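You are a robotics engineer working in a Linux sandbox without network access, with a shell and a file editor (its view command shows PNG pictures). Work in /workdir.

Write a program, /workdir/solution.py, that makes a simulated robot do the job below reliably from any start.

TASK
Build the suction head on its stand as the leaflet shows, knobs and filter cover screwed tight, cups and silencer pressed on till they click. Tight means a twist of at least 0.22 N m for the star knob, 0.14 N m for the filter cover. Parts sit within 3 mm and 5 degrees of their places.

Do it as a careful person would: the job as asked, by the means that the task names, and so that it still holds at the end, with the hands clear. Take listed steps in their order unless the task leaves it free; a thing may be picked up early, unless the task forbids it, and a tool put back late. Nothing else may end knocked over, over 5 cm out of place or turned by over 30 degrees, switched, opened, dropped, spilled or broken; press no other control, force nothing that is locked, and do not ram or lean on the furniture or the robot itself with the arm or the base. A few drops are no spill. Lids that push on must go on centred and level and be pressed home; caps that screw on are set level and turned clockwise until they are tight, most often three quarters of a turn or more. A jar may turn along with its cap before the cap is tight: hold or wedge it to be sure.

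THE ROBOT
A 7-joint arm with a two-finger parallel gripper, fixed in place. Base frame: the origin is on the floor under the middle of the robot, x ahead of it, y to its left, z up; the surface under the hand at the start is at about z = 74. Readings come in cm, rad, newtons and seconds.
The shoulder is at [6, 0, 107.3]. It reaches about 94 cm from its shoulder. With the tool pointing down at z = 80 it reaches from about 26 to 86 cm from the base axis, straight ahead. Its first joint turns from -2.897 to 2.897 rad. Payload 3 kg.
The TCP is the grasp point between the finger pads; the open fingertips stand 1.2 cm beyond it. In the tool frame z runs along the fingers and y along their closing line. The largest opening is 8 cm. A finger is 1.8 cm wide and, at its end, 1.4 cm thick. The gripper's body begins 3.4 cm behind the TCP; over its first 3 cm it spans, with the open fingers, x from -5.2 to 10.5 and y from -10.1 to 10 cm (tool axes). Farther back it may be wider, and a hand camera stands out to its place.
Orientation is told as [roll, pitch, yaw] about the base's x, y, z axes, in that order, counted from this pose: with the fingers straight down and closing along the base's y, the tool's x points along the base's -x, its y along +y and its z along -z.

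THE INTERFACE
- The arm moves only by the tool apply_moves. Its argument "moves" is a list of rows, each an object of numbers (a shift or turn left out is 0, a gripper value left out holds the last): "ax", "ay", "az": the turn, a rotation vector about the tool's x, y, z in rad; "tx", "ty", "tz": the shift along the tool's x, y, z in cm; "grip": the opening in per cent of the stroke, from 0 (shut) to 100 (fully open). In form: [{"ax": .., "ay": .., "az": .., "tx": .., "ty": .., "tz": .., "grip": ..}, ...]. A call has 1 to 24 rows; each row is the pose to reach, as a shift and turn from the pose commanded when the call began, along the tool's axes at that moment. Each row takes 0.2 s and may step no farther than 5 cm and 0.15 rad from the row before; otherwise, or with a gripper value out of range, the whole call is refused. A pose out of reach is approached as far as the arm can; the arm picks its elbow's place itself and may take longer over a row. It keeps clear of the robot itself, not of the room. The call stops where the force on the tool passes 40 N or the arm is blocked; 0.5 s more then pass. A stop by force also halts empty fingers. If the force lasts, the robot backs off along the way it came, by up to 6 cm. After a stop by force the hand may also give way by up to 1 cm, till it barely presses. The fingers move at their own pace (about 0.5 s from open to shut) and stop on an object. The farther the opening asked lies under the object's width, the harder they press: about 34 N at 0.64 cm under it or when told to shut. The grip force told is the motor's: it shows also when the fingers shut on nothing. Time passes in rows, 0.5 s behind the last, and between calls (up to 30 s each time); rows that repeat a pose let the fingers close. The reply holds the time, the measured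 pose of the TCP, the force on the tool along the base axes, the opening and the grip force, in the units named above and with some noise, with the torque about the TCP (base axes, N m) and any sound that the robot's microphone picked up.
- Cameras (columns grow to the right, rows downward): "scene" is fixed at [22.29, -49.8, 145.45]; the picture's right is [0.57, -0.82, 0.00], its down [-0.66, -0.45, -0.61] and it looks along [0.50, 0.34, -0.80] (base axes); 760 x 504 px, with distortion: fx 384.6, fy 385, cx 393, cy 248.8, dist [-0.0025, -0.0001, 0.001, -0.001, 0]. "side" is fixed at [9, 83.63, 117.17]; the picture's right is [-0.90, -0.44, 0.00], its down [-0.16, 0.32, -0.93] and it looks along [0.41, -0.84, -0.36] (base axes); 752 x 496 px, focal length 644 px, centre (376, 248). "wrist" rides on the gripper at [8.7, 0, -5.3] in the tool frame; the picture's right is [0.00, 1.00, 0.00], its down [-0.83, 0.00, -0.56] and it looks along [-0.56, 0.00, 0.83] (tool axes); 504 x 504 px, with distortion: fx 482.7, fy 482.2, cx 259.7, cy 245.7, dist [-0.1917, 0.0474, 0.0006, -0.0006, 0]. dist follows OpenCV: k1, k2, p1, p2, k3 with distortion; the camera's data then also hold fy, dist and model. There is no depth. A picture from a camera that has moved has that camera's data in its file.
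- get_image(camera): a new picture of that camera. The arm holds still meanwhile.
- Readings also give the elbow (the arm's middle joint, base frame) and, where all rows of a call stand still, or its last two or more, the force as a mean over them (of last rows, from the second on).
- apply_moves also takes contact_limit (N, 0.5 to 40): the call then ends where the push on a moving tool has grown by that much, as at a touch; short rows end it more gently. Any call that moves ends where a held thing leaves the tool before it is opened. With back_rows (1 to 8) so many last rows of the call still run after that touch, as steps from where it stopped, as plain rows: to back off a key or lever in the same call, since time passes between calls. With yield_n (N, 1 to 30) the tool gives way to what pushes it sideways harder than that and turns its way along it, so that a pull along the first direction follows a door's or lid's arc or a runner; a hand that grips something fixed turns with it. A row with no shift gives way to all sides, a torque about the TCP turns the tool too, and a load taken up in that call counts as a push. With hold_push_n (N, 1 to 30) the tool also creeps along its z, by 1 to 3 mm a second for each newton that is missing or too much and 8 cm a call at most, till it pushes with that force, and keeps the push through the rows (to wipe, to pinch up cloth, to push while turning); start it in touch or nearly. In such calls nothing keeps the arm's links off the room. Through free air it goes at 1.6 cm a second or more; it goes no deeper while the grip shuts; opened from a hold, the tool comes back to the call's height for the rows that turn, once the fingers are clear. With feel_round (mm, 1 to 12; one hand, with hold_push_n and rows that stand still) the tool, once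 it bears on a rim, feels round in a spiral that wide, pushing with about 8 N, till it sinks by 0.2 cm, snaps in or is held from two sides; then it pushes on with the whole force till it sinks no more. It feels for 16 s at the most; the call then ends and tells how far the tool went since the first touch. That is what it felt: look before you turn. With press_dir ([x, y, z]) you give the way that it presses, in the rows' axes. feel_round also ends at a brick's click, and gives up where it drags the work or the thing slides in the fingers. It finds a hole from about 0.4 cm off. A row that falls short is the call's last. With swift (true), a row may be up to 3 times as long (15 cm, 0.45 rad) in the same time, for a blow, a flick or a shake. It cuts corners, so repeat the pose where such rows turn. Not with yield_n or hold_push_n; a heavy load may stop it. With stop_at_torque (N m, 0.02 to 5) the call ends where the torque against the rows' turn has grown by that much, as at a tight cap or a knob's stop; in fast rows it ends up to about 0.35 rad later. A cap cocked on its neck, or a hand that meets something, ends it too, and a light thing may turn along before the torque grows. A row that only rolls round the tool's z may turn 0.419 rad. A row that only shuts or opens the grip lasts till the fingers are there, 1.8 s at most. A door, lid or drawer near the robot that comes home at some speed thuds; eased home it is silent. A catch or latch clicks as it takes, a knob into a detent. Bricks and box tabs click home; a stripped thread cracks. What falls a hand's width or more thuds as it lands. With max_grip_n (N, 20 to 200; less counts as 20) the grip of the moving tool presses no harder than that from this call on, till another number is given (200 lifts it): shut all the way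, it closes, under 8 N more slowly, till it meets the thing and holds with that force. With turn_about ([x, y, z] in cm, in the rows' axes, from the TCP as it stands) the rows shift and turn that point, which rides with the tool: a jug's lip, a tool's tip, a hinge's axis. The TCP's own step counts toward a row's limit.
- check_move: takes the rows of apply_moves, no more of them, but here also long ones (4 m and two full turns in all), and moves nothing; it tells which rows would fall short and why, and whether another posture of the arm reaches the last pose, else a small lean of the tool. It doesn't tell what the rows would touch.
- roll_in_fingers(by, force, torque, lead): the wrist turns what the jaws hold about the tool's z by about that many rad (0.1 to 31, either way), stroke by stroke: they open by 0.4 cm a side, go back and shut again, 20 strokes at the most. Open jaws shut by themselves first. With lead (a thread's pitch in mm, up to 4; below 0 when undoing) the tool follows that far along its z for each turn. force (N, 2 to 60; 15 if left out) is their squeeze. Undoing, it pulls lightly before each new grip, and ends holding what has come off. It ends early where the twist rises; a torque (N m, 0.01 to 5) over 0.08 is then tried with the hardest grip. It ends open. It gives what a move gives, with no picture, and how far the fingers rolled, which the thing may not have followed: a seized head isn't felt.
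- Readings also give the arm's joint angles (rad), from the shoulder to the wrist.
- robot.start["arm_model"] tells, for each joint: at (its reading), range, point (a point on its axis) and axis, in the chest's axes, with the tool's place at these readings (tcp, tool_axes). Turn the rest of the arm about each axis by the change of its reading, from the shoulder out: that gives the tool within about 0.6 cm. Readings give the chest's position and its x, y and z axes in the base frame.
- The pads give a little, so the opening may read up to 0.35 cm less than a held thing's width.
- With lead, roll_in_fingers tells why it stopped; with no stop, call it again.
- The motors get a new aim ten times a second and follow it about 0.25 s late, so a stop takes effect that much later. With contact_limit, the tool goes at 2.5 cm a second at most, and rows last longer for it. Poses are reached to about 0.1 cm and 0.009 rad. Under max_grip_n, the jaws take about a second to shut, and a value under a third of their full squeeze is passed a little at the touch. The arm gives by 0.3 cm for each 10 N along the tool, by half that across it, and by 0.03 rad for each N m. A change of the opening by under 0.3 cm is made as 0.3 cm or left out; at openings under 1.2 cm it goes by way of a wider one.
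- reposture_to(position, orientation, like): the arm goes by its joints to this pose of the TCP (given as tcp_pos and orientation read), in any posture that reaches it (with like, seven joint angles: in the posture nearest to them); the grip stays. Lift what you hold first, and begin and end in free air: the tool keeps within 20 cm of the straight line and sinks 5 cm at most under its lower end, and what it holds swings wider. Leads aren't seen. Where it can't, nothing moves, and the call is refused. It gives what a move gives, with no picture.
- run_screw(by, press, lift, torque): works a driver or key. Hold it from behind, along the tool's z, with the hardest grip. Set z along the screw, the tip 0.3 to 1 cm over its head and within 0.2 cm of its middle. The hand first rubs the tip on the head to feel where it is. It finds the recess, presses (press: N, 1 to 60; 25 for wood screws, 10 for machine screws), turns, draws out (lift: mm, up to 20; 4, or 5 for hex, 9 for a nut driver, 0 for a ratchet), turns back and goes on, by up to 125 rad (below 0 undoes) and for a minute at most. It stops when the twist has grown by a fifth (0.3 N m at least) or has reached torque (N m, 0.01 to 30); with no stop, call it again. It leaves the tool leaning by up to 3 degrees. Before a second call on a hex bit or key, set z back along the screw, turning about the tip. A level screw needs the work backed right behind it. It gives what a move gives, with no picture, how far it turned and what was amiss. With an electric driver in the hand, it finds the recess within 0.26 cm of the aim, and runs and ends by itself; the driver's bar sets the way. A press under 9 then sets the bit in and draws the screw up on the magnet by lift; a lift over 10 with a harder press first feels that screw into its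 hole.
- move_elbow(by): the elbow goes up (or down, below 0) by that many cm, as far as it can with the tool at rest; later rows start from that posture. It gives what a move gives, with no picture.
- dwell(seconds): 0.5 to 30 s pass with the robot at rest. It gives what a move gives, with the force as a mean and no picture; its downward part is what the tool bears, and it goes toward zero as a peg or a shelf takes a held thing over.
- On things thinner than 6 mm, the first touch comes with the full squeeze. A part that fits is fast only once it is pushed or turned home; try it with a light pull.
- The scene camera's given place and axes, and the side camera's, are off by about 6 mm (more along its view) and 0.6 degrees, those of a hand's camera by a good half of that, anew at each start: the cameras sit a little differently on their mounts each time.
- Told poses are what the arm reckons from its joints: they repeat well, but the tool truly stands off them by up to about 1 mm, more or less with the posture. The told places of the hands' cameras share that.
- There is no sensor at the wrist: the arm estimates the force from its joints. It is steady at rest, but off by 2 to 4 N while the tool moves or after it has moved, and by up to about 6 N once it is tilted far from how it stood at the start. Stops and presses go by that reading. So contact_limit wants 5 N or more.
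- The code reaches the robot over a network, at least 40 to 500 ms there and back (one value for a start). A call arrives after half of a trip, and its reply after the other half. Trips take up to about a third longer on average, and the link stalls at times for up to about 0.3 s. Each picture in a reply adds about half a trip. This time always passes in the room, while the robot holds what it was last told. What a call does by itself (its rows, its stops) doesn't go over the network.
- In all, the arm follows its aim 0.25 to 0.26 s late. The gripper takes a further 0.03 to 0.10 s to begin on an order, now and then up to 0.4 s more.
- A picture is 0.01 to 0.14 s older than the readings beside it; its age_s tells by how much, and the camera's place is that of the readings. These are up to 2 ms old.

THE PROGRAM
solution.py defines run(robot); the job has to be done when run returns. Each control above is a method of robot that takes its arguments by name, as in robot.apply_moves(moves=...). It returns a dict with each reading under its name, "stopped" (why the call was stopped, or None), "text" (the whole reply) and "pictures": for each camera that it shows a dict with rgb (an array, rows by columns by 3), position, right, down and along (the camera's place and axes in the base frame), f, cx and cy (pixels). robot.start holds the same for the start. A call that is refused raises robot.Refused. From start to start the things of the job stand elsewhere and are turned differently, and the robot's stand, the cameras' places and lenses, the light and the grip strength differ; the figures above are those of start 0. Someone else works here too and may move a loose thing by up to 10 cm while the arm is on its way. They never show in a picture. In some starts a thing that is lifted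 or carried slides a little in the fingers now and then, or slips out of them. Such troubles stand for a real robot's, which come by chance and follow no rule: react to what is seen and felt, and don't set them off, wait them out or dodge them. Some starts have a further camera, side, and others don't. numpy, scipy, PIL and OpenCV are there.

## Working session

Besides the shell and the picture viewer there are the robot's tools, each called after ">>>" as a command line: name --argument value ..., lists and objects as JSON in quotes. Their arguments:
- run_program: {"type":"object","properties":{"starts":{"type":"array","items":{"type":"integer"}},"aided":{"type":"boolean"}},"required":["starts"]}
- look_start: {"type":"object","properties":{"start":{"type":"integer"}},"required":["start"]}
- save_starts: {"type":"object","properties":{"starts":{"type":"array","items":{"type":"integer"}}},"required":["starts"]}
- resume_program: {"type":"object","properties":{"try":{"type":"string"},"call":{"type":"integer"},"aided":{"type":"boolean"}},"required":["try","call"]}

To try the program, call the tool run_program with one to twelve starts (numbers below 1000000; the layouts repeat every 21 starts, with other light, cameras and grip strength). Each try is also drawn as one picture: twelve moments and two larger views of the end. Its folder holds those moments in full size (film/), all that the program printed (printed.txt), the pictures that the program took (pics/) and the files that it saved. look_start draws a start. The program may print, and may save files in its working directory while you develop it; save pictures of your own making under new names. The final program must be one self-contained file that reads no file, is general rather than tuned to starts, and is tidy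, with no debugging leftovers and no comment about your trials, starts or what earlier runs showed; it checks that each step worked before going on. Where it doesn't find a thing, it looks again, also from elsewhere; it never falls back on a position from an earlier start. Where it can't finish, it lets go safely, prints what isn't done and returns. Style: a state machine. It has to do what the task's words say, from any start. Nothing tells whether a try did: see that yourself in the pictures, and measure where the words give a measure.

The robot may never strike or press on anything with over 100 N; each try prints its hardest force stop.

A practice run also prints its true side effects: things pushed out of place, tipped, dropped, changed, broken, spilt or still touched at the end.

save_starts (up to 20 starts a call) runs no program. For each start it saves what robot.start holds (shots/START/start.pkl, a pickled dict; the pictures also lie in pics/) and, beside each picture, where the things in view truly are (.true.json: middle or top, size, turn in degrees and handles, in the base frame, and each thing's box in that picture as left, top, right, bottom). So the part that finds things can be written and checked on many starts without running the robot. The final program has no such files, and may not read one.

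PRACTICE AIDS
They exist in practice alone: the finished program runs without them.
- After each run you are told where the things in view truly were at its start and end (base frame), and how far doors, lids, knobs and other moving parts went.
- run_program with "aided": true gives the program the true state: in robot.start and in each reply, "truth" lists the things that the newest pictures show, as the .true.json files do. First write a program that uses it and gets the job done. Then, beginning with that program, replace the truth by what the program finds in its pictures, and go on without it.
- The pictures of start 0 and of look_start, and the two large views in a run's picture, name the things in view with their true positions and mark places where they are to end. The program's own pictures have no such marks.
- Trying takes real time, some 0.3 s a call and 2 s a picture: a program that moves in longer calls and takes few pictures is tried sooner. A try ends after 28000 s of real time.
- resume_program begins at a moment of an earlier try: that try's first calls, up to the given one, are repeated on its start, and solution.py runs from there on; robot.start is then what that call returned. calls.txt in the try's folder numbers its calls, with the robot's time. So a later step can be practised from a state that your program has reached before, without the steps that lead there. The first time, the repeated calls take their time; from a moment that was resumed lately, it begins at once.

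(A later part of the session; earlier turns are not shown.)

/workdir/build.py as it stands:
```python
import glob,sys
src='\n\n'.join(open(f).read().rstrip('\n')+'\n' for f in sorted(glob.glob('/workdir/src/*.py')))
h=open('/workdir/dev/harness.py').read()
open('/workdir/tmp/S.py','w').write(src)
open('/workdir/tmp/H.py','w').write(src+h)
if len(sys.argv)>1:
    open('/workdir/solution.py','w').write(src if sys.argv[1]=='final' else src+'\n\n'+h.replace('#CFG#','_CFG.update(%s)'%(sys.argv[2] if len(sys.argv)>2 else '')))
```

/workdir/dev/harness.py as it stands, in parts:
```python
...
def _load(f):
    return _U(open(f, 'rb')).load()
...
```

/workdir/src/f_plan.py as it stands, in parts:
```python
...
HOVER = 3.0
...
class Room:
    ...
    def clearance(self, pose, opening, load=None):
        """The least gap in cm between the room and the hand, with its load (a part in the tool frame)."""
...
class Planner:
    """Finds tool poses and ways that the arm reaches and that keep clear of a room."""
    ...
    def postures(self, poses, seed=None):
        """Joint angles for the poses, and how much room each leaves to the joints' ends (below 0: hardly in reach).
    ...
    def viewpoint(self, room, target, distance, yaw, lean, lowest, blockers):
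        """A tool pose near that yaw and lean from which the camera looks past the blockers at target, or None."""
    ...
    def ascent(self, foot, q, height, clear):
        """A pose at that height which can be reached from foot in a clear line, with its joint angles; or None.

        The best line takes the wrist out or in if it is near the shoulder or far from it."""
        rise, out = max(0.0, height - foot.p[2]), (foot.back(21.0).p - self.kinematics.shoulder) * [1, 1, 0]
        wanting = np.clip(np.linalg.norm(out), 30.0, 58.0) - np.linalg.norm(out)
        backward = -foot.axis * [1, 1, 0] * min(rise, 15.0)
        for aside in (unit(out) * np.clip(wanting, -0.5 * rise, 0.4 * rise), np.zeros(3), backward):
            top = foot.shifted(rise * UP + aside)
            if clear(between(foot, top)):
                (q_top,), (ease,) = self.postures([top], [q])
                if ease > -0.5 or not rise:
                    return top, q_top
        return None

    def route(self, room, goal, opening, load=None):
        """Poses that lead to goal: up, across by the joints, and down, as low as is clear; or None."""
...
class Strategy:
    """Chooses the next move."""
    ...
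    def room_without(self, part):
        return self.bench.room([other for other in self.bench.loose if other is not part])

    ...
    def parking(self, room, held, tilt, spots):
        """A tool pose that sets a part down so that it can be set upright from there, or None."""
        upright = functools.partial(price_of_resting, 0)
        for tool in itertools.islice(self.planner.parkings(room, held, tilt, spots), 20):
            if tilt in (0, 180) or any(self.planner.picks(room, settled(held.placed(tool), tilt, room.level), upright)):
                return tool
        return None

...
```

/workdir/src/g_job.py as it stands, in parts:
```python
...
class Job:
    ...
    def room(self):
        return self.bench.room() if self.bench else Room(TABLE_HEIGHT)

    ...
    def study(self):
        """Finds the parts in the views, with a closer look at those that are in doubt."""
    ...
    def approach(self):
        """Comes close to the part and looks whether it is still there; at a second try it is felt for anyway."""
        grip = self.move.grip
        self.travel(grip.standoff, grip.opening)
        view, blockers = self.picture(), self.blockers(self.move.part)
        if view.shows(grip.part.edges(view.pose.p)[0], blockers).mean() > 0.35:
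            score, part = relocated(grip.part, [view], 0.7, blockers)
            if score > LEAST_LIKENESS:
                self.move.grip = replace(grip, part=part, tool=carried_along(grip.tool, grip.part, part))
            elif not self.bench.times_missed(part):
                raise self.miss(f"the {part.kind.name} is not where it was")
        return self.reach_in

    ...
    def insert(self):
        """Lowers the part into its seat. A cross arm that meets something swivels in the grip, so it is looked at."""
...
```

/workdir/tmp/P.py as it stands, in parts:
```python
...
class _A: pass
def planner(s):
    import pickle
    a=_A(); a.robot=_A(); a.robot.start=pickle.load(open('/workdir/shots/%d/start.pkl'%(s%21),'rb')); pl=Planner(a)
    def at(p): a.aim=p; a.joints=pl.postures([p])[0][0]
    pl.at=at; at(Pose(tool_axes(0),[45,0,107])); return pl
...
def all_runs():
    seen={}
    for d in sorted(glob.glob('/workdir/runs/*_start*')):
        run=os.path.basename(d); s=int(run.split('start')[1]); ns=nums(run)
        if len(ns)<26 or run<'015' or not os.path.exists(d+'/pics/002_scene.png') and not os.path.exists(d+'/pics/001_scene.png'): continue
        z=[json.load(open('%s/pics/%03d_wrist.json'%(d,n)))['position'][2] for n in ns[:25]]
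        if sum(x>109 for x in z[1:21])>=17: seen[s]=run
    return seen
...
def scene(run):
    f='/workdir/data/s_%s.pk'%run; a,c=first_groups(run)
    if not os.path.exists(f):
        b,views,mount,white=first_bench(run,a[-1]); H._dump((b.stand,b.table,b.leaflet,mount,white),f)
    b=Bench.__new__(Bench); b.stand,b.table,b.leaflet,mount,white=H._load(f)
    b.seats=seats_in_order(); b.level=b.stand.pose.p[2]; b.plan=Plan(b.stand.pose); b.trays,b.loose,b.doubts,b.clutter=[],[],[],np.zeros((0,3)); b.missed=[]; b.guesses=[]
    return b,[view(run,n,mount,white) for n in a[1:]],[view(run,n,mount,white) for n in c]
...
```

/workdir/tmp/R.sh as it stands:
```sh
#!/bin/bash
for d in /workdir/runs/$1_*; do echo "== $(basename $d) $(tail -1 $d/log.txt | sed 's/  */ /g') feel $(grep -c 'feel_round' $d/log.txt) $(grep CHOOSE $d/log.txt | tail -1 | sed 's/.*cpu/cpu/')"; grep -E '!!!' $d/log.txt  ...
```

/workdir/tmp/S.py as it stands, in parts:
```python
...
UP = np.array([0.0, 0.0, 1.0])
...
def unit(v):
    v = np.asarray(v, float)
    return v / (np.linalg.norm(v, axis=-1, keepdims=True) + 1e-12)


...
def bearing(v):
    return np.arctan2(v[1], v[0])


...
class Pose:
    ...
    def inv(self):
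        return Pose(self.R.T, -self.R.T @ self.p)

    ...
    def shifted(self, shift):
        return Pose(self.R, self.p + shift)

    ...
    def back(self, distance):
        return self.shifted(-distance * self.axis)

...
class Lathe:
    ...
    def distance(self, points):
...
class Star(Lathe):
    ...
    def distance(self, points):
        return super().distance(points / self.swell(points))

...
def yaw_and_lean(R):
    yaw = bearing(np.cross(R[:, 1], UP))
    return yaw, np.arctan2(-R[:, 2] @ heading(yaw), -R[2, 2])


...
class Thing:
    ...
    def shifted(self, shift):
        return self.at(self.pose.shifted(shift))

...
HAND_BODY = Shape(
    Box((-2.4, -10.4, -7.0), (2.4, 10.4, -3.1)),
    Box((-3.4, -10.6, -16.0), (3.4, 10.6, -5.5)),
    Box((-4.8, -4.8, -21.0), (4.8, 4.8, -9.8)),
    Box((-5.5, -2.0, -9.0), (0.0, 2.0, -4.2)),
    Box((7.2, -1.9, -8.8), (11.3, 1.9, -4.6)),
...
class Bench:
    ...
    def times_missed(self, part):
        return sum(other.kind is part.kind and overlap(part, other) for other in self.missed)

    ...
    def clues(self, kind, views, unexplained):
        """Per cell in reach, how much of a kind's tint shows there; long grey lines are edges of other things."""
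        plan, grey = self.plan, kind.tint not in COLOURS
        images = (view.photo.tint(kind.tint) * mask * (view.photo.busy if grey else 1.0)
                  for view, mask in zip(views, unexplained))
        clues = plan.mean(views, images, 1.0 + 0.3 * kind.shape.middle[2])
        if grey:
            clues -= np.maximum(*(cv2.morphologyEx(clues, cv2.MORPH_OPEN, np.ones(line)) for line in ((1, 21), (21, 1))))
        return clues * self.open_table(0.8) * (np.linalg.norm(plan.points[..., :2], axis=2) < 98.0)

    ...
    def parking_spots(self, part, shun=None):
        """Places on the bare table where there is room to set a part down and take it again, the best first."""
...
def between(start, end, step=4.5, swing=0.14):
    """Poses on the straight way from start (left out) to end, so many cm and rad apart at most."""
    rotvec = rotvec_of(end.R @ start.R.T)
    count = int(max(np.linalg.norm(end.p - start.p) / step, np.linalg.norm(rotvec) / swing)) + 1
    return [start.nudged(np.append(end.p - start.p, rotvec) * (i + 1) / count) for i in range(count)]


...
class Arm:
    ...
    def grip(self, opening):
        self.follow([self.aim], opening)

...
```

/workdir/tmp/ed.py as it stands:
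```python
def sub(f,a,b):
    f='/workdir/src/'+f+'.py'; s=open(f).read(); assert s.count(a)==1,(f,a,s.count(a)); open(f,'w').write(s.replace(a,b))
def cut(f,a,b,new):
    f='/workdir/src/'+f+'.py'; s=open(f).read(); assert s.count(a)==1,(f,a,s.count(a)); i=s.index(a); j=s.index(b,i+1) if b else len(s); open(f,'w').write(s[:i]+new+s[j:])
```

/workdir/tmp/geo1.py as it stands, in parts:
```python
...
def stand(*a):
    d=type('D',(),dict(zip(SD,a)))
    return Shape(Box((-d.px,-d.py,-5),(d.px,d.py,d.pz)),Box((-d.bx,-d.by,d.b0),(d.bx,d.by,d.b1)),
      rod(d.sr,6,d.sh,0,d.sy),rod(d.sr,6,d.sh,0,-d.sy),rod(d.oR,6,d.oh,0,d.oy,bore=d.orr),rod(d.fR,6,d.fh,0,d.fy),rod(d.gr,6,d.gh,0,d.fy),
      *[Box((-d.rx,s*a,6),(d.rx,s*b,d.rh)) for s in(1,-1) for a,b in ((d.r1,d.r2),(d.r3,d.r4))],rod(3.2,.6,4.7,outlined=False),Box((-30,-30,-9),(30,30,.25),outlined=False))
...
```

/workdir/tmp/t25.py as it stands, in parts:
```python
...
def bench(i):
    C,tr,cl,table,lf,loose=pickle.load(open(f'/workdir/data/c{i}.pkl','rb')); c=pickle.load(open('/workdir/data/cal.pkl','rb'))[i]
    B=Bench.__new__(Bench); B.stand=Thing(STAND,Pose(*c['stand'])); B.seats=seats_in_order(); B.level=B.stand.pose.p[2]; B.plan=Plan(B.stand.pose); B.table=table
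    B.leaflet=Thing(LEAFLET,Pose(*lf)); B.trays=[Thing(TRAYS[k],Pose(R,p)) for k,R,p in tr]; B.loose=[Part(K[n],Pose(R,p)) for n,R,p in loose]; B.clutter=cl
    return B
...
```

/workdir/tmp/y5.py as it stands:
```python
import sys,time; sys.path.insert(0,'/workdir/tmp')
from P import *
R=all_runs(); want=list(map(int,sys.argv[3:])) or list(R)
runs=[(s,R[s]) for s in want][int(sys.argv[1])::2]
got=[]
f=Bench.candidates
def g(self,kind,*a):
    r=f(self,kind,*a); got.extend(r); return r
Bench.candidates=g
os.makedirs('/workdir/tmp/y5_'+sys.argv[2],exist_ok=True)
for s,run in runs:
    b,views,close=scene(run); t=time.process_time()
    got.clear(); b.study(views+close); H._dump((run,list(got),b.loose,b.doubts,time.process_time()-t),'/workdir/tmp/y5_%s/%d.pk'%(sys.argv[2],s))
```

```bash
cd /workdir; python3 - <<'E'
import sys; sys.path.insert(0,'tmp')
from ed import *
sub('g_job','elif not self.bench.times_missed(part):','elif not self.bench.times_missed(self.move.part):')
E
wait; while pgrep -f y5.py >/dev/null; do sleep 5; done; python3 build.py; python3 tmp/y6.py b; python3 tmp/y6.py a | grep -E 'spring|cpu'; awk 'length>120{print FILENAME": "FNR}' src/*.py
```

```text
collar lying         n=9 med 0.78 low: 0.76/104 0.78/20 0.78/29 0.78/35 0.78/41  || false: 
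collar stand         n=159 med 0.88 low: 0.71/20 0.74/12 0.75/12 0.75/18 0.78/12  || false: 
cross arm lying      n=0 med 0.00 low:   || false: 0.31/36 0.16/105 0.16/42 0.16/41 0.16/32
cross arm stand      n=84 med 0.83 low: 0.72/29 0.74/14 0.75/12 0.75/35 0.77/0  || false: 0.16/20 0.16/0 0.15/104 0.14/102 0.14/13
cup lying            n=9 med 0.80 low: 0.66/101 0.78/104 0.79/16 0.79/41 0.80/58  || false: 0.57/17 0.56/54 0.55/12 0.41/101 0.39/9
cup stand            n=159 med 0.90 low: 0.84/9 0.84/29 0.85/27 0.85/29 0.85/102  || false: 
ejector lying        n=7 med 0.76 low: 0.70/104 0.74/41 0.75/46 0.76/20 0.77/4  || false: 0.25/13
ejector stand        n=35 med 0.89 low: 0.84/12 0.86/18 0.86/36 0.86/42 0.87/29  || false: 
filter cover lying   n=0 med 0.00 low:   || false: 0.24/10 0.23/4 0.22/17 0.22/10 0.21/101
filter cover stand   n=42 med 0.70 low: 0.61/1 0.61/36 0.64/11 0.65/12 0.65/20  || false: 0.10/32 0.09/100 0.09/17 0.09/17 0.08/101
filter element lying n=2 med 0.68 low: 0.67/47 0.68/5  || false: 0.37/19 0.30/104 0.30/104 0.27/41 0.24/103
filter element stand n=40 med 0.65 low: 0.58/104 0.59/29 0.61/32 0.62/8 0.62/11  || false: 0.12/14 0.09/1
silencer lying       n=28 med 0.77 low: 0.71/27 0.72/12 0.72/29 0.73/13 0.74/7  || false: 
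silencer stand       n=14 med 0.88 low: 0.85/16 0.86/104 0.87/5 0.87/32 0.87/41  || false: 
spring lying         n=11 med 0.61 low: 0.51/102 0.51/104 0.58/3 0.60/10 0.60/45  || false: 0.37/104 0.36/104 0.26/41 0.22/9 0.21/9
spring stand         n=157 med 0.69 low: 0.43/17 0.53/29 0.56/27 0.56/36 0.58/8  || false: 0.48/103 0.43/32 0.25/1 0.24/32 0.23/11
star knob lying      n=0 med 0.00 low:   || false: 0.37/19 0.33/102 0.31/103 0.31/100 0.30/102
star knob stand      n=84 med 0.78 low: 0.63/103 0.64/47 0.66/27 0.67/19 0.68/5  || false: 0.38/1 0.36/1 0.32/6 0.31/0 0.30/32
cpu 20.467399534761906 doubts 2.357142857142857
spring lying         n=11 med 0.47 low: 0.00/104 0.40/102 0.44/41 0.45/3 0.45/10  || false: 0.39/2 0.36/36 0.36/16 0.36/14 0.35/104
spring stand         n=157 med 0.69 low: 0.00/32 0.43/17 0.53/29 0.56/27 0.56/36  || false: 0.48/103 0.35/58 0.31/36 0.27/16 0.27/10
32 missed spring [59.87 26.36 76.3 ] t0 0
104 missed spring [63.53 13.25 74.64] t90 0
cpu 21.09826885607143 doubts 2.4047619047619047
src/d_vision2.py: 371
```

```bash
cd /workdir; python3 - <<'E'
import sys; sys.path.insert(0,'tmp')
from ed import *
sub('d_vision2','''            clues -= np.maximum(*(cv2.morphologyEx(clues, cv2.MORPH_OPEN, np.ones(line)) for line in ((1, 21), (21, 1))))
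''','''            clues -= np.maximum(*(ndimage.grey_opening(clues, line) for line in ((1, 21), (21, 1))))
''')
E
python3 build.py; cat tmp/t25.py; cat > tmp/z4.py <<'E'
import sys,time; sys.path.insert(0,'/workdir/tmp')
from P import *
b,m=H._load('tmp/r101.pk'); b.missed=[]; b.guesses=[]; pl=planner(101); S=Strategy(pl,b); room=S.room_without(m.part); pl.at(m.grip.standoff)
t=time.time(); w=pl.route(room,m.down.shifted(HOVER*UP),m.part.kind.width,m.grip.held); print(time.time()-t,w and [p.p for p in w[-8:]])
R=all_runs()
for s in (103,104,32):
    b,views,close=scene(R[s]); b.study(views+close); pl=planner(s); room=b.room(); print(s,len(b.loose),len(b.guesses))
    for d in b.doubts:
        for sw in (-.8,.8):
            t=time.time(); yaw=bearing(d-pl.kinematics.shoulder)+sw
            a=pl.viewpoint(room,d,22.0,yaw,0.1,room.level+10,()); c=pl.viewpoint(room,d,22.0,yaw,0.1,room.level+10,[b.stand])
            print(b.stand.pose.inv(d),a and np.array(yaw_and_lean(a.R)),c and np.array(yaw_and_lean(c.R)),c and len(pl.route(room,c,8.0)),'%.1f'%(time.time()-t))
E
python3 tmp/z4.py
```

```text
from D import *
import sys,os
cv2.setNumThreads(1)
K={k.name:k for k in KINDS}
def bench(i):
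    C,tr,cl,table,lf,loose=pickle.load(open(f'/workdir/data/c{i}.pkl','rb')); c=pickle.load(open('/workdir/data/cal.pkl','rb'))[i]
    B=Bench.__new__(Bench); B.stand=Thing(STAND,Pose(*c['stand'])); B.seats=seats_in_order(); B.level=B.stand.pose.p[2]; B.plan=Plan(B.stand.pose); B.table=table
    B.leaflet=Thing(LEAFLET,Pose(*lf)); B.trays=[Thing(TRAYS[k],Pose(R,p)) for k,R,p in tr]; B.loose=[Part(K[n],Pose(R,p)) for n,R,p in loose]; B.clutter=cl
    return B
class A: pass
def sim(i):
    B=bench(i); a=A(); a.robot=A(); a.robot.start=raw(i)['start']; pl=Planner(a); S=Strategy(pl,B); out=[]; stat=np.zeros(3); t0=time.time()
    def at(p): a.aim=p; a.joints=pl.postures([p])[0][0]
    def go(room,g,op,load=None):
        w=pl.route(room,g,op,load)
        if w is None: out.append('NOROUTE')
        elif load:
            P=np.array([a.aim.p]+[x.p for x in w]); d=np.linalg.norm(np.diff(P,axis=0),axis=1); stat[0]+=d.sum(); stat[1]+=d@(P[1:,2]-B.level); stat[2]+=1
        at(g)
    at(Pose(tool_axes(0),[45,0,107]))
    def do(m):
        if os.environ.get('V'): print('  ','%.0f'%(time.time()-t0),m.part.kind.name,B.stand.pose.inv(m.part.middle),'seat' if m.seat else B.stand.pose.inv(m.down.p),flush=True)
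        if isinstance(m.grip,Drag):
            B.loose.remove(m.part); B.loose.append(m.part.shifted(m.grip.pull)); out.append('DRAG '+m.part.kind.name[:4]); return
        room=S.room_without(m.part); go(B.room(),m.grip.standoff,m.grip.opening); at(m.grip.standoff); h=m.grip.held; k=h.kind; B.loose.remove(m.part)
        L=yaw_and_lean(m.grip.tool.R)[1]
        if m.seat:
            rise=m.seat.entry-m.seat.rest+HOVER
            t=pl.fitting(room,h,B.seated(m.seat,m.seat.rest).pose,rise); go(room,t.shifted(rise*UP),k.width,h); m.seat.part=B.seated(m.seat,m.seat.home)
            if abs(L)>.01 or m.grip.opening<k.width+1.3: out.append('%s(%.2f>%.2f)'%(k.name[:4],L,lean_on(h)))
        else:
            t=m.down; go(room,t.shifted(4*UP),k.width,h); p=h.placed(t)
            ax=UP if m.tilt==0 else unit(p.pose.axis*[1,1,0])*np.sin(np.radians(m.tilt))+UP*np.cos(np.radians(m.tilt))
            B.loose.append(resting(k,turn_onto(p.pose.axis,ax)@p.pose.R,p.middle,B.level)); at(t.back(STANDOFF))
            out.append('P %s %d>%d(%.2f>%.2f s%.2f)'%(k.name[:4],np.degrees(m.part.tilt),m.tilt,L,yaw_and_lean(t.R)[1],angle_between(p.pose.axis,ax)))
    for n,seat in enumerate(B.seats):
        if n==0:
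            for _ in range(9):
                m=S.rescue()
                if not m: break
                out.append('resc'); do(m)
        for tries in range(6):
            m=S.toward(seat)
            if m is None: out.append(('NONE ' if any(p.kind is seat.kind for p in B.loose) else 'missing ')+seat.kind.name); break
            do(m)
            if seat.part: break
        else: out.append('LOOP')
        seat.part=seat.part or B.seated(seat,seat.home)
    print(i,'%.0fs'%(time.time()-t0),'lifts %d len %.0f height %.1f'%(stat[2],stat[0],stat[1]/stat[0]),' '.join(o for o in out if os.environ.get('A') or o[:2] in ('NO','LO','DR','mi')),flush=True)
if __name__=='__main__':
    for i in map(int,sys.argv[1:]): sim(i)
0.3434486389160156 None
103 20 0
[-19.03 -22.35   1.18] [-0.44  0.15] [-0.44  0.15] 8 0.0
[-19.03 -22.35   1.18] [1.16 0.15] [1.16 0.15] 11 0.0
[19.21 33.9   1.3 ] [ 0.46 -0.15] [ 0.46 -0.15] 27 0.1
[19.21 33.9   1.3 ] [ 2.06 -0.15] [ 2.06 -0.15] 24 0.1
104 20 0
[-11.18  40.81   1.48] [0.03 0.15] [0.03 0.15] 13 0.0
[-11.18  40.81   1.48] [1.63 0.15] [1.63 0.15] 14 0.0
[-19.32 -25.57   1.18] [-1.66  0.15] [-1.66  0.15] 15 0.0
[-19.32 -25.57   1.18] [-0.06  0.15] [-0.06  0.15] 11 0.0
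[-15.43  29.89   1.07] [-0.08  0.15] [-0.08  0.15] 11 0.0
[-15.43  29.89   1.07] [1.52 0.15] [1.52 0.15] 14 0.0
[  3.66 -10.29   1.1 ] [-1.09  0.15] [-1.35  0.15] 13 0.0
[  3.66 -10.29   1.1 ] [0.51 0.15] [0.51 0.45] 8 0.0
[-10.46  -2.89   1.3 ] [-0.74  0.15] [-0.74  0.15] 8 0.1
[-10.46  -2.89   1.3 ] [0.34 0.15] [0.34 0.15] 7 0.1
[ -2.08 -27.66   1.5 ] [-1.44  0.15] [-1.44  0.15] 13 0.0
[ -2.08 -27.66   1.5 ] [0.16 0.15] [0.16 0.15] 11 0.0
[15.29 31.68  1.3 ] [-0.37  0.15] [-0.37  0.15] 12 0.0
[15.29 31.68  1.3 ] [1.23 0.15] [1.23 0.15] 12 0.0
[12.53 17.2   0.73] [-0.57  0.15] [-0.57  0.15] 9 0.0
[12.53 17.2   0.73] [1.03 0.15] [1.03 0.15] 10 0.0
32 20 0
[-17.44 -21.63   1.18] [-0.83  0.15] [-0.83  0.15] 9 0.0
[-17.44 -21.63   1.18] [0.77 0.15] [0.77 0.15] 8 0.0
[  2.76 -47.02   1.51] [-0.86  0.  ] [-0.86  0.  ] 14 0.1
[  2.76 -47.02   1.51] [0.74 0.  ] [0.74 0.  ] 14 0.1
```

```bash
cd /workdir; cat > tmp/z4.py <<'E'
import sys,time; sys.path.insert(0,'/workdir/tmp')
from P import *
b,m=H._load('tmp/r101.pk'); b.missed=[]; b.guesses=[]; pl=planner(101); S=Strategy(pl,b); room=S.room_without(m.part); pl.at(m.grip.standoff)
print(m.part.kind.name,b.stand.pose.inv(m.down.p))
for h in (0,1,2,3,4,5,6,8,10,15):
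    print(h,[round(room.clearance(p,2.0),2) for p in (m.down.shifted(h*UP),m.down.back(h),m.down.shifted(3*UP).back(h))])
p=m.down.shifted(5*UP); d=HAND_BODY.distance(p.inv(room.cloud)); i=d.argmin(); print(d[i],room.cloud[i],b.stand.pose.inv(room.cloud[i]),p.inv(room.cloud[i]), b.leaflet.pose.inv(room.cloud[i]))
spots=b.parking_spots(m.part); t=S.parking(room,m.grip.held,m.tilt,spots); print(t.p,yaw_and_lean(t.R),len(pl.route(room,t.shifted(HOVER*UP),2.0,m.grip.held)))
E
python3 tmp/z4.py
```

```text
collar [ 22.4  -22.     1.64]
0 [np.float64(0.45), np.float64(0.45), np.float64(1.82)]
1 [np.float64(1.45), np.float64(1.27), np.float64(1.94)]
2 [np.float64(2.28), np.float64(2.1), np.float64(2.08)]
3 [np.float64(1.82), np.float64(2.3), np.float64(2.22)]
4 [np.float64(1.36), np.float64(2.3), np.float64(2.33)]
5 [np.float64(0.9), np.float64(2.3), np.float64(2.44)]
6 [np.float64(0.45), np.float64(2.3), np.float64(2.56)]
8 [np.float64(-0.14), np.float64(2.4), np.float64(2.86)]
10 [np.float64(-0.13), 3.0, 3.0]
15 [np.float64(0.65), 3.0, 3.0]
0.9015164444930156 [72.78 17.69 87.52] [ 26.83 -13.32  13.52] [ 4.3   9.73 -5.39] [  0.1  -21.15  15.45]
[68.35  9.01 75.64] (np.float64(-1.0471975511965976), np.float64(0.6000000000000002)) 37
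```

```bash
cd /workdir; cat > tmp/z4.py <<'E'
import sys,time; sys.path.insert(0,'/workdir/tmp')
from P import *
b,m=H._load('tmp/r101.pk'); b.missed=[]; b.guesses=[]; pl=planner(101); S=Strategy(pl,b); room=S.room_without(m.part); pl.at(m.grip.standoff)
f=Planner.ascent
def g(self,foot,q,height,clear):
    r=f(self,foot,q,height,clear); print(height,foot.p,r and r[0].p); return r
Planner.ascent=g
goal=m.down.shifted(HOVER*UP)
w=pl.route(room,goal,m.part.kind.width,m.grip.held); print(w and len(w))
for h in (5,10,20):
    top=goal.shifted(h*UP-goal.axis*[1,1,0]*min(h,15)); print([(round(room.clearance(p,2.2,m.grip.held),2)) for p in between(goal,top)],pl.postures([top],pl.postures([goal])[0]))
E
python3 tmp/z4.py | tail -24
```

```text
98.99696665606831 [38.35 43.99 81.84] [38.35 43.99 99.  ]
98.99696665606831 [68.35  9.01 78.64] None
105.99696665606831 [38.35 43.99 81.84] [ 38.35  43.99 106.  ]
105.99696665606831 [68.35  9.01 78.64] None
113.99696665606831 [38.35 43.99 81.84] [ 38.35  43.99 114.  ]
113.99696665606831 [68.35  9.01 78.64] None
73.99696665606831 [38.35 43.99 81.84] [38.35 43.99 81.84]
73.99696665606831 [68.35  9.01 78.64] [68.35  9.01 78.64]
83.99696665606831 [38.35 43.99 81.84] [38.35 43.99 84.  ]
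83.99696665606831 [68.35  9.01 78.64] [70.97  7.5  84.  ]
88.99696665606831 [38.35 43.99 81.84] [38.35 43.99 89.  ]
88.99696665606831 [68.35  9.01 78.64] [73.41  6.09 89.  ]
93.99696665606831 [38.35 43.99 81.84] [38.35 43.99 94.  ]
93.99696665606831 [68.35  9.01 78.64] None
98.99696665606831 [38.35 43.99 81.84] [38.35 43.99 99.  ]
98.99696665606831 [68.35  9.01 78.64] None
105.99696665606831 [38.35 43.99 81.84] [ 38.35  43.99 106.  ]
105.99696665606831 [68.35  9.01 78.64] None
113.99696665606831 [38.35 43.99 81.84] [ 38.35  43.99 114.  ]
113.99696665606831 [68.35  9.01 78.64] None
None
[np.float64(1.94), np.float64(2.05)] (array([[-0.02,  0.95,  0.07,  1.19,  0.24,  1.52,  0.48]]), array([0.58]))
[np.float64(2.0), np.float64(2.16), np.float64(2.61)] (array([[-0.04,  1.01,  0.07,  0.96,  0.23,  1.7 ,  0.51]]), array([0.36]))
[np.float64(1.49), np.float64(1.35), np.float64(1.85), np.float64(2.55), 3.0] (array([[-0.06,  1.34,  0.33,  0.14,  0.01,  2.18,  0.64]]), array([-1.]))
```

```bash
cd /workdir; python3 - <<'E'
import sys; sys.path.insert(0,'tmp')
from ed import *
sub('f_plan','''        backward = -foot.axis * [1, 1, 0] * min(rise, 15.0)
        for aside in (unit(out) * np.clip(wanting, -0.5 * rise, 0.4 * rise), np.zeros(3), backward):
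''','''        best, across = unit(out) * np.clip(wanting, -0.5 * rise, 0.4 * rise), 0.5 * rise * np.cross(unit(out), UP)
        for aside in (best, 0.0, -foot.axis * [1, 1, 0] * min(rise, 15.0), best + across, best - across):
''')
s=open('tmp/t25.py').read().replace("B.clutter=cl","B.clutter=cl; B.missed=[]; B.guesses=[]"); open('tmp/t25.py','w').write(s)
E
python3 build.py; python3 tmp/z4.py | tail -5 | head -2; (python3 tmp/t25.py 1 3 5 7 9 11 13 15 17 19 21 > tmp/o1 2>&1 &); python3 tmp/t25.py 2 4 6 8 10 12 14 16 18 20 > tmp/o2 2>&1; while pgrep -f t25.py >/dev/null; do sleep 2; done; cat tmp/o1 tmp/o2
```

```text
88.99696665606831 [68.35  9.01 78.64] [63.39  3.62 89.  ]
29
1 19s lifts 23 len 818 height 16.6 
3 34s lifts 25 len 897 height 15.7 
5 60s lifts 29 len 1048 height 15.9 
7 38s lifts 25 len 990 height 16.5 
9 28s lifts 25 len 815 height 14.8 
11 31s lifts 23 len 850 height 15.8 DRAG coll missing spring
13 37s lifts 24 len 918 height 16.3 
15 25s lifts 24 len 915 height 16.5 
17 84s lifts 27 len 1156 height 16.3 missing filter cover
19 71s lifts 28 len 1123 height 16.3 
21 23s lifts 24 len 875 height 16.9 
2 49s lifts 31 len 1181 height 15.6 
4 25s lifts 27 len 1238 height 16.2 
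6 30s lifts 25 len 960 height 15.4 
8 36s lifts 26 len 859 height 15.4 
10 27s lifts 23 len 849 height 16.4 missing spring
12 36s lifts 24 len 851 height 15.9 
14 31s lifts 28 len 1221 height 15.5 missing spring
16 27s lifts 25 len 888 height 15.2 
18 44s lifts 26 len 1030 height 16.6 DRAG spri
20 97s lifts 33 len 1374 height 15.8 DRAG ejec
```

```bash
cd /workdir; python3 build.py dev "most=6, keep_study=False"; python3 -c "import ast;ast.parse(open('solution.py').read())"; python3 -m pyflakes tmp/S.py 2>&1 | head
```

```text
python3.13: No module named pyflakes
```

>>> run_program --starts '[102,103,104,106,107,108,109,110]'

```text
start 102: the program ran to its end; ended at 3385 s after 1605 calls; force stops 0; side effects: none; picture: runs/031_start102/film.png
truly, at the start (base frame, cm): cross arm middle [76.0, 12.9, 77.1], turned 146.0 degrees; plunger spring middle [24.7, 45.7, 76.3], turned -59.0 degrees; brass collar middle [27.4, 32.6, 74.5], turned -96.0 degrees; plunger spring middle [56.7, 34.6, 74.7], turned 39.0 degrees; brass collar middle [49.0, 15.1, 74.5], turned 48.0 degrees; cross arm middle [79.1, -16.2, 77.1], turned 63.0 degrees; plunger spring middle [59.4, 47.8, 75.3], turned 28.0 degrees; brass collar middle [32.0, 44.5, 75.5], turned 145.0 degrees; plunger spring middle [20.4, 47.3, 75.3], turned -91.0 degrees; brass collar middle [41.3, 68.3, 74.5], turned 4.0 degrees; filter element middle [87.8, 2.9, 76.5], turned -9.0 degrees; vacuum ejector middle [51.8, 9.6, 76.1], turned 136.0 degrees; star knob middle [65.4, 15.2, 75.2], turned 173.0 degrees; bellows cup middle [33.4, 63.2, 75.3], turned -55.0 degrees; bellows cup middle [46.4, 22.6, 75.3], turned -75.0 degrees; star knob middle [91.0, -8.5, 75.2], turned 138.0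 degrees
truly, at the end (base frame, cm): cross arm middle [66.8, 19.4, 84.1], turned 135.0 degrees; plunger spring middle [71.4, 24.1, 83.9], turned -141.0 degrees; brass collar middle [71.3, 24.1, 85.7], turned -147.0 degrees; plunger spring middle [58.0, 37.5, 83.9], turned 100.0 degrees; brass collar middle [62.3, 14.8, 85.7], turned 33.0 degrees; cross arm middle [53.4, 32.9, 84.1], turned -45.0 degrees; plunger spring middle [62.2, 14.8, 83.9], turned -2.0 degrees; brass collar middle [48.8, 28.3, 85.7], turned 115.0 degrees; plunger spring middle [48.7, 28.3, 83.9], turned -169.0 degrees; brass collar middle [57.9, 37.4, 85.7], turned -29.0 degrees; filter element middle [58.3, 27.9, 83.3], turned 4.0 degrees; vacuum ejector middle [62.6, 23.7, 83.1], turned -44.0 degrees; star knob middle [66.8, 19.4, 83.4], turned -144.0 degrees; bellows cup middle [48.7, 28.3, 87.6], turned -85.0 degrees; bellows cup middle [62.2, 14.8, 87.6], turned -75.0 degrees; star knob middle [53.4, 32.9, 83.4], turned -125.0 degrees
Setback in reach_in: the fingers met something on the way to the spring
Setback in reach_in: the fingers met something on the way to the spring
The suction head is built.

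start 103: the program ran to its end; ended at 2232 s after 930 calls; force stops 0; side effects: none; picture: runs/031_start103/film.png
truly, at the start (base frame, cm): cross arm middle [72.1, 4.3, 77.1], turned 140.0 degrees; plunger spring middle [11.3, 81.3, 75.3], turned 55.0 degrees; brass collar middle [31.2, 52.2, 74.5], turned 73.0 degrees; plunger spring middle [27.3, 47.1, 75.3], turned -153.0 degrees; brass collar middle [31.4, 63.1, 75.5], turned 28.0 degrees; cross arm middle [54.4, 3.7, 77.1], turned 34.0 degrees; plunger spring middle [48.2, 42.5, 76.3], turned 48.0 degrees; brass collar middle [37.5, 79.8, 74.5], turned -149.0 degrees; plunger spring middle [32.1, 81.4, 75.3], turned -30.0 degrees; brass collar middle [28.0, 77.9, 74.5], turned 96.0 degrees; filter element middle [30.3, 36.3, 75.5], turned -12.0 degrees; vacuum ejector middle [53.7, 15.9, 76.1], turned -153.0 degrees; star knob middle [49.1, 21.0, 75.2], turned -6.0 degrees; bellows cup middle [16.1, 70.9, 76.3], turned -43.0 degrees; bellows cup middle [9.4, 50.1, 75.3], turned -27.0 degrees; star knob middle [73.8, 18.8, 76.2], turned -39.0 degrees
truly, at the end (base frame, cm): cross arm middle [35.8, 50.6, 84.1], turned 135.0 degrees; plunger spring middle [31.2, 45.9, 83.9], turned 28.0 degrees; brass collar middle [44.5, 32.5, 85.7], turned 171.0 degrees; plunger spring middle [53.7, 41.8, 83.9], turned -121.0 degrees; brass collar middle [53.7, 41.8, 85.7], turned -16.0 degrees; cross arm middle [49.1, 37.2, 84.1], turned 135.0 degrees; brass collar middle [40.4, 55.2, 85.7], turned -46.0 degrees; plunger spring middle [40.3, 55.2, 83.9], turned -25.0 degrees; brass collar middle [31.2, 45.9, 85.7], turned 80.0 degrees; filter element middle [40.7, 45.6, 83.3], turned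 -14.0 degrees; vacuum ejector middle [44.9, 41.4, 83.1], turned -75.0 degrees; star knob middle [49.1, 37.1, 83.4], turned -21.0 degrees; bellows cup middle [31.2, 46.0, 87.6], turned 2.0 degrees; bellows cup middle [53.7, 41.8, 87.6], turned -73.0 degrees; star knob middle [35.7, 50.6, 83.4], turned -36.0 degrees; bellows cup middle [44.6, 32.5, 87.6], turned -90.0 degrees
Setback in approach: the collar is not where it was
Setback in park: the collar did not stay as it was set down
The suction head is built.

start 104: the program ran to its end; ended at 2417 s after 1087 calls; force stops 0; side effects: none; picture: runs/031_start104/film.png
truly, at the start (base frame, cm): cross arm middle [54.5, -19.2, 77.1], turned 85.0 degrees; plunger spring middle [40.6, -6.9, 75.3], turned 63.0 degrees; brass collar middle [35.6, 25.9, 75.0], turned 83.0 degrees; plunger spring middle [47.9, -7.9, 76.3], turned 71.0 degrees; brass collar middle [65.6, 12.6, 74.5], turned 173.0 degrees; cross arm middle [68.3, -34.4, 77.1], turned 156.0 degrees; plunger spring middle [63.5, 13.1, 74.7], turned -178.0 degrees; brass collar middle [56.2, 16.7, 75.5], turned -92.0 degrees; plunger spring middle [66.3, 27.7, 75.3], turned 171.0 degrees; brass collar middle [65.4, -0.9, 74.5], turned 53.0 degrees; filter element middle [48.9, -31.7, 75.5], turned 145.0 degrees; star knob middle [33.6, -51.6, 75.2], turned -138.0 degrees; bellows cup middle [45.9, 6.9, 75.3], turned -173.0 degrees; bellows cup middle [39.8, 36.8, 75.5], turned 20.0 degrees; star knob middle [45.1, -56.5, 75.2], turned 176.0 degrees; bellows cup middle [66.8, 43.8, 75.3], turned 169.0 degrees
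truly, at the end (base frame, cm): cross arm middle [51.0, 5.5, 84.1], turned 90.0 degrees; plunger spring middle [57.6, -13.5, 83.9], turned -97.0 degrees; brass collar middle [57.5, 5.4, 85.7], turned 90.0 degrees; plunger spring middle [44.5, -13.6, 83.9], turned 117.0 degrees; brass collar middle [57.6, -13.5, 85.7], turned 150.0 degrees; cross arm middle [51.1, -13.5, 84.1], turned -90.0 degrees; plunger spring middle [57.5, 5.5, 83.9], turned 111.0 degrees; brass collar middle [44.5, 5.6, 85.7], turned -17.0 degrees; plunger spring middle [44.4, 5.6, 83.9], turned 172.0 degrees; brass collar middle [44.6, -13.6, 85.7], turned 45.0 degrees; filter element middle [51.0, -1.5, 83.3], turned -124.0 degrees; vacuum ejector middle [51.0, -7.5, 83.1], turned -92.0 degrees; star knob middle [51.0, -13.5, 83.4], turned -156.0 degrees; bellows cup middle [44.5, 5.6, 87.6], turned -164.0 degrees; bellows cup middle [44.6, -13.6, 87.6], turned -53.0 degrees; star knob middle [51.0, 5.5, 83.4], turned -146.0 degrees
Setback in approach: the arm fell short (None)
Setback in park: the silencer has slipped out
The suction head is built.

start 106: the program ran to its end; ended at 1532 s after 790 calls; force stops 0; side effects: none; picture: runs/031_start106/film.png
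truly, at the start (base frame, cm): cross arm middle [44.5, 28.4, 77.1], turned -152.0 degrees; plunger spring middle [44.7, 58.3, 75.3], turned -64.0 degrees; brass collar middle [19.3, 74.9, 74.5], turned -4.0 degrees; plunger spring middle [35.0, 27.1, 75.3], turned 61.0 degrees; brass collar middle [9.8, 70.6, 74.5], turned -100.0 degrees; cross arm middle [60.7, 34.7, 77.1], turned -57.0 degrees; plunger spring middle [57.9, 45.8, 75.3], turned 53.0 degrees; brass collar middle [43.0, 79.0, 74.5], turned -175.0 degrees; plunger spring middle [47.9, 64.9, 75.3], turned 120.0 degrees; brass collar middle [20.7, 53.1, 75.5], turned -121.0 degrees; filter element middle [49.2, 16.2, 75.5], turned -8.0 degrees; vacuum ejector middle [52.2, 12.3, 76.1], turned 117.0 degrees; star knob middle [75.5, 3.0, 75.2], turned 179.0 degrees; bellows cup middle [10.8, 56.5, 76.3], turned -132.0 degrees; bellows cup middle [26.7, 38.5, 75.3], turned -17.0 degrees; star knob middle [58.3, 22.0, 75.2], turned -107.0 degrees
truly, at the end (base frame, cm): cross arm middle [52.7, 33.6, 84.1], turned -45.0 degrees; plunger spring middle [48.2, 29.0, 83.9], turned -80.0 degrees; brass collar middle [57.3, 38.2, 85.7], turned -49.0 degrees; plunger spring middle [34.7, 42.4, 83.9], turned 86.0 degrees; brass collar middle [34.8, 42.5, 85.7], turned -130.0 degrees; cross arm middle [39.3, 47.1, 84.1], turned 135.0 degrees; plunger spring middle [57.4, 38.3, 83.9], turned 38.0 degrees; brass collar middle [43.9, 51.8, 85.7], turned -106.0 degrees; plunger spring middle [43.9, 51.7, 83.9], turned 118.0 degrees; brass collar middle [48.2, 29.1, 85.7], turned -135.0 degrees; filter element middle [44.2, 42.0, 83.3], turned -19.0 degrees; vacuum ejector middle [48.5, 37.8, 83.1], turned 177.0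 degrees; star knob middle [39.2, 47.0, 83.4], turned -157.0 degrees; bellows cup middle [43.9, 51.7, 87.6], turned -144.0 degrees; bellows cup middle [57.3, 38.2, 87.6], turned -15.0 degrees; star knob middle [52.7, 33.6, 83.4], turned 119.0 degrees
Setback in grasp: the cross arm has slipped out
The suction head is built.

start 107: the program ran to its end; ended at 1840 s after 987 calls; force stops 0; side effects: none; picture: runs/031_start107/film.png
truly, at the start (base frame, cm): cross arm middle [38.0, 35.4, 77.1], turned 33.0 degrees; plunger spring middle [36.2, 24.0, 75.3], turned 68.0 degrees; brass collar middle [41.7, 77.2, 74.5], turned -140.0 degrees; plunger spring middle [32.0, 45.8, 75.3], turned -96.0 degrees; brass collar middle [41.4, 52.2, 74.5], turned -120.0 degrees; cross arm middle [50.7, 22.0, 77.1], turned -95.0 degrees; plunger spring middle [44.0, 55.5, 75.3], turned -173.0 degrees; brass collar middle [28.3, 70.9, 75.5], turned -47.0 degrees; plunger spring middle [6.9, 54.1, 75.3], turned 90.0 degrees; brass collar middle [63.1, 45.9, 74.5], turned -38.0 degrees; filter element middle [68.7, 11.7, 76.5], turned 32.0 degrees; vacuum ejector middle [56.7, 12.3, 76.1], turned -93.0 degrees; star knob middle [81.7, 3.2, 75.2], turned 44.0 degrees; bellows cup middle [26.6, 46.6, 75.5], turned -149.0 degrees; bellows cup middle [43.0, 65.1, 75.3], turned -127.0 degrees; star knob middle [80.7, 43.4, 75.2], turned -142.0 degrees
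truly, at the end (base frame, cm): cross arm middle [52.7, 33.6, 84.1], turned -45.0 degrees; plunger spring middle [48.0, 29.1, 83.9], turned 75.0 degrees; brass collar middle [43.7, 51.6, 85.7], turned -101.0 degrees; plunger spring middle [43.7, 51.6, 83.9], turned -38.0 degrees; brass collar middle [57.4, 38.2, 85.7], turned 80.0 degrees; cross arm middle [39.2, 47.0, 84.1], turned -45.0 degrees; plunger spring middle [34.6, 42.4, 83.9], turned -128.0 degrees; brass collar middle [34.6, 42.3, 85.7], turned -7.0 degrees; plunger spring middle [57.3, 38.3, 83.9], turned 47.0 degrees; brass collar middle [48.0, 29.1, 85.7], turned -33.0 degrees; filter element middle [44.2, 42.1, 83.3], turned 47.0 degrees; vacuum ejector middle [48.4, 37.9, 83.1], turned -122.0 degrees; star knob middle [52.7, 33.6, 83.4], turned 8.0 degrees; bellows cup middle [43.7, 51.6, 87.6], turned 27.0 degrees; bellows cup middle [57.3, 38.2, 87.6], turned -156.0 degrees; star knob middle [39.2, 47.0, 83.4], turned -147.0 degrees
Setback in align: the cross arm does not go on as it is held
The suction head is built.

start 108: the program ran to its end; ended at 1722 s after 839 calls; force stops 0; side effects: none; picture: runs/031_start108/film.png
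truly, at the start (base frame, cm): cross arm middle [52.3, 31.4, 77.1], turned -57.0 degrees; plunger spring middle [41.2, 57.8, 75.3], turned -118.0 degrees; brass collar middle [24.4, 45.4, 74.5], turned 89.0 degrees; plunger spring middle [41.3, 34.7, 74.7], turned -38.0 degrees; brass collar middle [1.4, 67.7, 74.5], turned -117.0 degrees; cross arm middle [62.5, 29.8, 77.1], turned -30.0 degrees; plunger spring middle [30.0, 67.3, 76.3], turned -149.0 degrees; brass collar middle [17.0, 46.3, 74.5], turned 35.0 degrees; plunger spring middle [28.6, 35.4, 75.3], turned 76.0 degrees; brass collar middle [14.0, 52.8, 74.5], turned -65.0 degrees; filter element middle [53.0, 6.2, 75.5], turned 20.0 degrees; vacuum ejector middle [72.6, 29.6, 76.1], turned 22.0 degrees; star knob middle [42.5, 20.0, 75.2], turned -8.0 degrees; bellows cup middle [21.2, 57.0, 76.3], turned -146.0 degrees; bellows cup middle [50.0, 56.5, 75.3], turned 26.0 degrees; star knob middle [50.9, 16.8, 75.2], turned 16.0 degrees
truly, at the end (base frame, cm): cross arm middle [35.7, 50.5, 84.1], turned -44.0 degrees; plunger spring middle [44.4, 32.5, 83.9], turned -163.0 degrees; brass collar middle [40.2, 55.2, 85.7], turned -65.0 degrees; plunger spring middle [53.8, 41.6, 83.9], turned 96.0 degrees; brass collar middle [31.2, 45.9, 85.7], turned -146.0 degrees; cross arm middle [49.1, 37.1, 84.1], turned -46.0 degrees; plunger spring middle [40.3, 55.1, 83.9], turned 124.0 degrees; brass collar middle [44.5, 32.6, 85.7], turned 5.0 degrees; plunger spring middle [31.2, 45.8, 83.9], turned 93.0 degrees; brass collar middle [53.8, 41.6, 85.7], turned -96.0 degrees; filter element middle [40.7, 45.6, 83.3], turned 66.0 degrees; vacuum ejector middle [44.9, 41.4, 83.1], turned 52.0 degrees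; star knob middle [49.1, 37.1, 83.4], turned -65.0 degrees; bellows cup middle [53.8, 41.7, 87.6], turned 150.0 degrees; bellows cup middle [44.5, 32.6, 87.6], turned -110.0 degrees; star knob middle [35.7, 50.6, 83.4], turned 14.0 degrees
Setback in grasp: the collar has slipped out
The suction head is built.

start 109: the program ran to its end; ended at 1959 s after 988 calls; force stops 0; side effects: none; picture: runs/031_start109/film.png
truly, at the start (base frame, cm): cross arm middle [59.4, 31.2, 77.1], turned -45.0 degrees; plunger spring middle [22.4, 76.4, 75.3], turned 150.0 degrees; brass collar middle [16.8, 74.3, 74.5], turned -24.0 degrees; plunger spring middle [11.6, 48.2, 75.3], turned -141.0 degrees; brass collar middle [59.3, 48.4, 74.5], turned 118.0 degrees; cross arm middle [58.3, 19.4, 77.1], turned 139.0 degrees; plunger spring middle [37.9, 52.3, 75.3], turned 174.0 degrees; brass collar middle [13.5, 60.7, 75.5], turned -16.0 degrees; plunger spring middle [33.3, 35.7, 75.3], turned 67.0 degrees; brass collar middle [17.5, 54.7, 75.5], turned -129.0 degrees; filter element middle [65.3, 44.0, 75.5], turned -100.0 degrees; vacuum ejector middle [69.1, 26.9, 75.1], turned -138.0 degrees; star knob middle [41.4, 17.8, 75.2], turned -64.0 degrees; bellows cup middle [26.2, 38.5, 75.3], turned 84.0 degrees; bellows cup middle [16.3, 43.9, 75.3], turned -58.0 degrees; star knob middle [39.1, 29.8, 75.2], turned -66.0 degrees
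truly, at the end (base frame, cm): cross arm middle [52.7, 33.6, 84.1], turned -45.0 degrees; plunger spring middle [34.6, 42.5, 83.9], turned 75.0 degrees; brass collar middle [43.9, 51.6, 85.7], turned -54.0 degrees; plunger spring middle [57.4, 38.1, 83.9], turned 174.0 degrees; brass collar middle [48.1, 28.9, 85.7], turned 85.0 degrees; cross arm middle [39.3, 47.0, 84.1], turned 134.0 degrees; plunger spring middle [43.9, 51.6, 83.9], turned -174.0 degrees; brass collar middle [34.7, 42.5, 85.7], turned -32.0 degrees; plunger spring middle [48.1, 29.0, 83.9], turned 51.0 degrees; brass collar middle [57.4, 38.1, 85.7], turned 171.0 degrees; filter element middle [44.1, 42.1, 83.3], turned -85.0 degrees; vacuum ejector middle [48.5, 37.8, 83.1], turned 22.0 degrees; star knob middle [39.2, 47.0, 83.4], turned -92.0 degrees; bellows cup middle [48.1, 29.0, 87.6], turned 57.0 degrees; bellows cup middle [57.3, 38.1, 87.6], turned -86.0 degrees; star knob middle [52.7, 33.6, 83.4], turned -115.0 degrees
Setback in park: the silencer has slipped out
Setback in park: the spring did not stay as it was set down
The suction head is built.

start 110: the program ran to its end; ended at 1986 s after 848 calls; force stops 0; side effects: none; picture: runs/031_start110/film.png
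truly, at the start (base frame, cm): cross arm middle [47.1, 23.3, 77.1], turned 48.0 degrees; plunger spring middle [15.8, 45.3, 75.3], turned 120.0 degrees; brass collar middle [25.8, 51.9, 74.5], turned -70.0 degrees; plunger spring middle [34.2, 33.0, 75.3], turned -25.0 degrees; brass collar middle [19.9, 48.1, 74.5], turned -16.0 degrees; cross arm middle [54.2, 51.3, 77.1], turned 46.0 degrees; plunger spring middle [34.9, 63.1, 75.3], turned -31.0 degrees; brass collar middle [31.8, 59.8, 74.5], turned -163.0 degrees; plunger spring middle [17.7, 77.4, 76.3], turned -41.0 degrees; brass collar middle [18.0, 70.9, 75.5], turned -100.0 degrees; filter element middle [62.7, 11.3, 74.9], turned -35.0 degrees; vacuum ejector middle [75.3, 24.1, 77.1], turned 38.0 degrees; star knob middle [63.1, 36.9, 75.2], turned 175.0 degrees; bellows cup middle [5.4, 56.1, 75.3], turned -64.0 degrees; bellows cup middle [13.5, 82.7, 75.3], turned 43.0 degrees; star knob middle [57.7, 21.4, 76.2], turned 132.0 degrees
truly, at the end (base frame, cm): cross arm middle [32.1, 54.0, 84.1], turned 135.0 degrees; plunger spring middle [27.5, 49.4, 83.9], turned 121.0 degrees; brass collar middle [27.5, 49.4, 85.7], turned 170.0 degrees; plunger spring middle [50.2, 45.2, 83.9], turned -21.0 degrees; brass collar middle [41.0, 36.1, 85.7], turned -15.0 degrees; cross arm middle [45.6, 40.7, 84.1], turned 135.0 degrees; plunger spring middle [41.0, 36.1, 83.9], turned -76.0 degrees; brass collar middle [50.3, 45.3, 85.7], turned -179.0 degrees; plunger spring middle [36.7, 58.7, 83.9], turned -8.0 degrees; brass collar middle [36.7, 58.7, 85.7], turned -136.0 degrees; filter element middle [37.1, 49.1, 83.3], turned 130.0 degrees; vacuum ejector middle [41.4, 44.9, 83.1], turned 23.0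 degrees; star knob middle [45.6, 40.7, 83.4], turned -164.0 degrees; bellows cup middle [41.0, 36.1, 87.6], turned -76.0 degrees; bellows cup middle [50.2, 45.3, 87.6], turned -32.0 degrees; star knob middle [32.2, 54.1, 83.4], turned 130.0 degrees
The suction head is built.
```

```bash
cd /workdir; cp -r src tmp/src_031; bash tmp/R.sh 031
```

```text
== 031_start102 1605 3384.8 END 20 setbacks 2 turned [np.float64(19.2), np.float64(38.8), np.float64(38.8)] feel 3 cpu 760 mem 329
 450 1029.5 !!! reach_in Setback('the fingers met something on the way to the spring') 
 519 1187.5 !!! reach_in Setback('the fingers met something on the way to the spring') 
== 031_start103  930 2230.9 END 20 setbacks 2 turned [np.float64(19.2), np.float64(38.8), np.float64(38.7)] feel 7 cpu 242 mem 315
 84 234.8 !!! approach Setback('the collar is not where it was') 
 159 430.3 !!! park Setback('the collar did not stay as it was set down') 
== 031_start104 1087 2416.2 END 20 setbacks 2 turned [np.float64(19.4), np.float64(38.6), np.float64(38.6)] feel 5 cpu 359 mem 341
 156 452.9 !!! approach Setback('the arm fell short (None)') 
 382 933.9 !!! park Setback('the silencer has slipped out') 
== 031_start106  790 1531.9 END 20 setbacks 1 turned [np.float64(19.0), np.float64(39.1), np.float64(38.8)] feel 6 cpu 107 mem 307
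 218 436.3 !!! grasp Setback('the cross arm has slipped out') 
== 031_start107  987 1840.0 END 20 setbacks 1 turned [np.float64(19.3), np.float64(38.9), np.float64(38.6)] feel 4 cpu 120 mem 298
 371 686.1 !!! align Setback('the cross arm does not go on as it is held') 
== 031_start108  839 1721.3 END 20 setbacks 1 turned [np.float64(19.2), np.float64(38.8), np.float64(38.5)] feel 5 cpu 104 mem 307
 590 1252.2 !!! grasp Setback('the collar has slipped out') 
== 031_start109  988 1958.7 END 20 setbacks 2 turned [np.float64(19.1), np.float64(38.7), np.float64(38.7)] feel 4 cpu 155 mem 331
 235 519.8 !!! park Setback('the silencer has slipped out') 
 670 1362.0 !!! park Setback('the spring did not stay as it was set down') 
== 031_start110  848 1985.3 END 20 setbacks 0 turned [np.float64(19.3), np.float64(39.1), np.float64(38.5)] feel 5 cpu 113 mem 292
```

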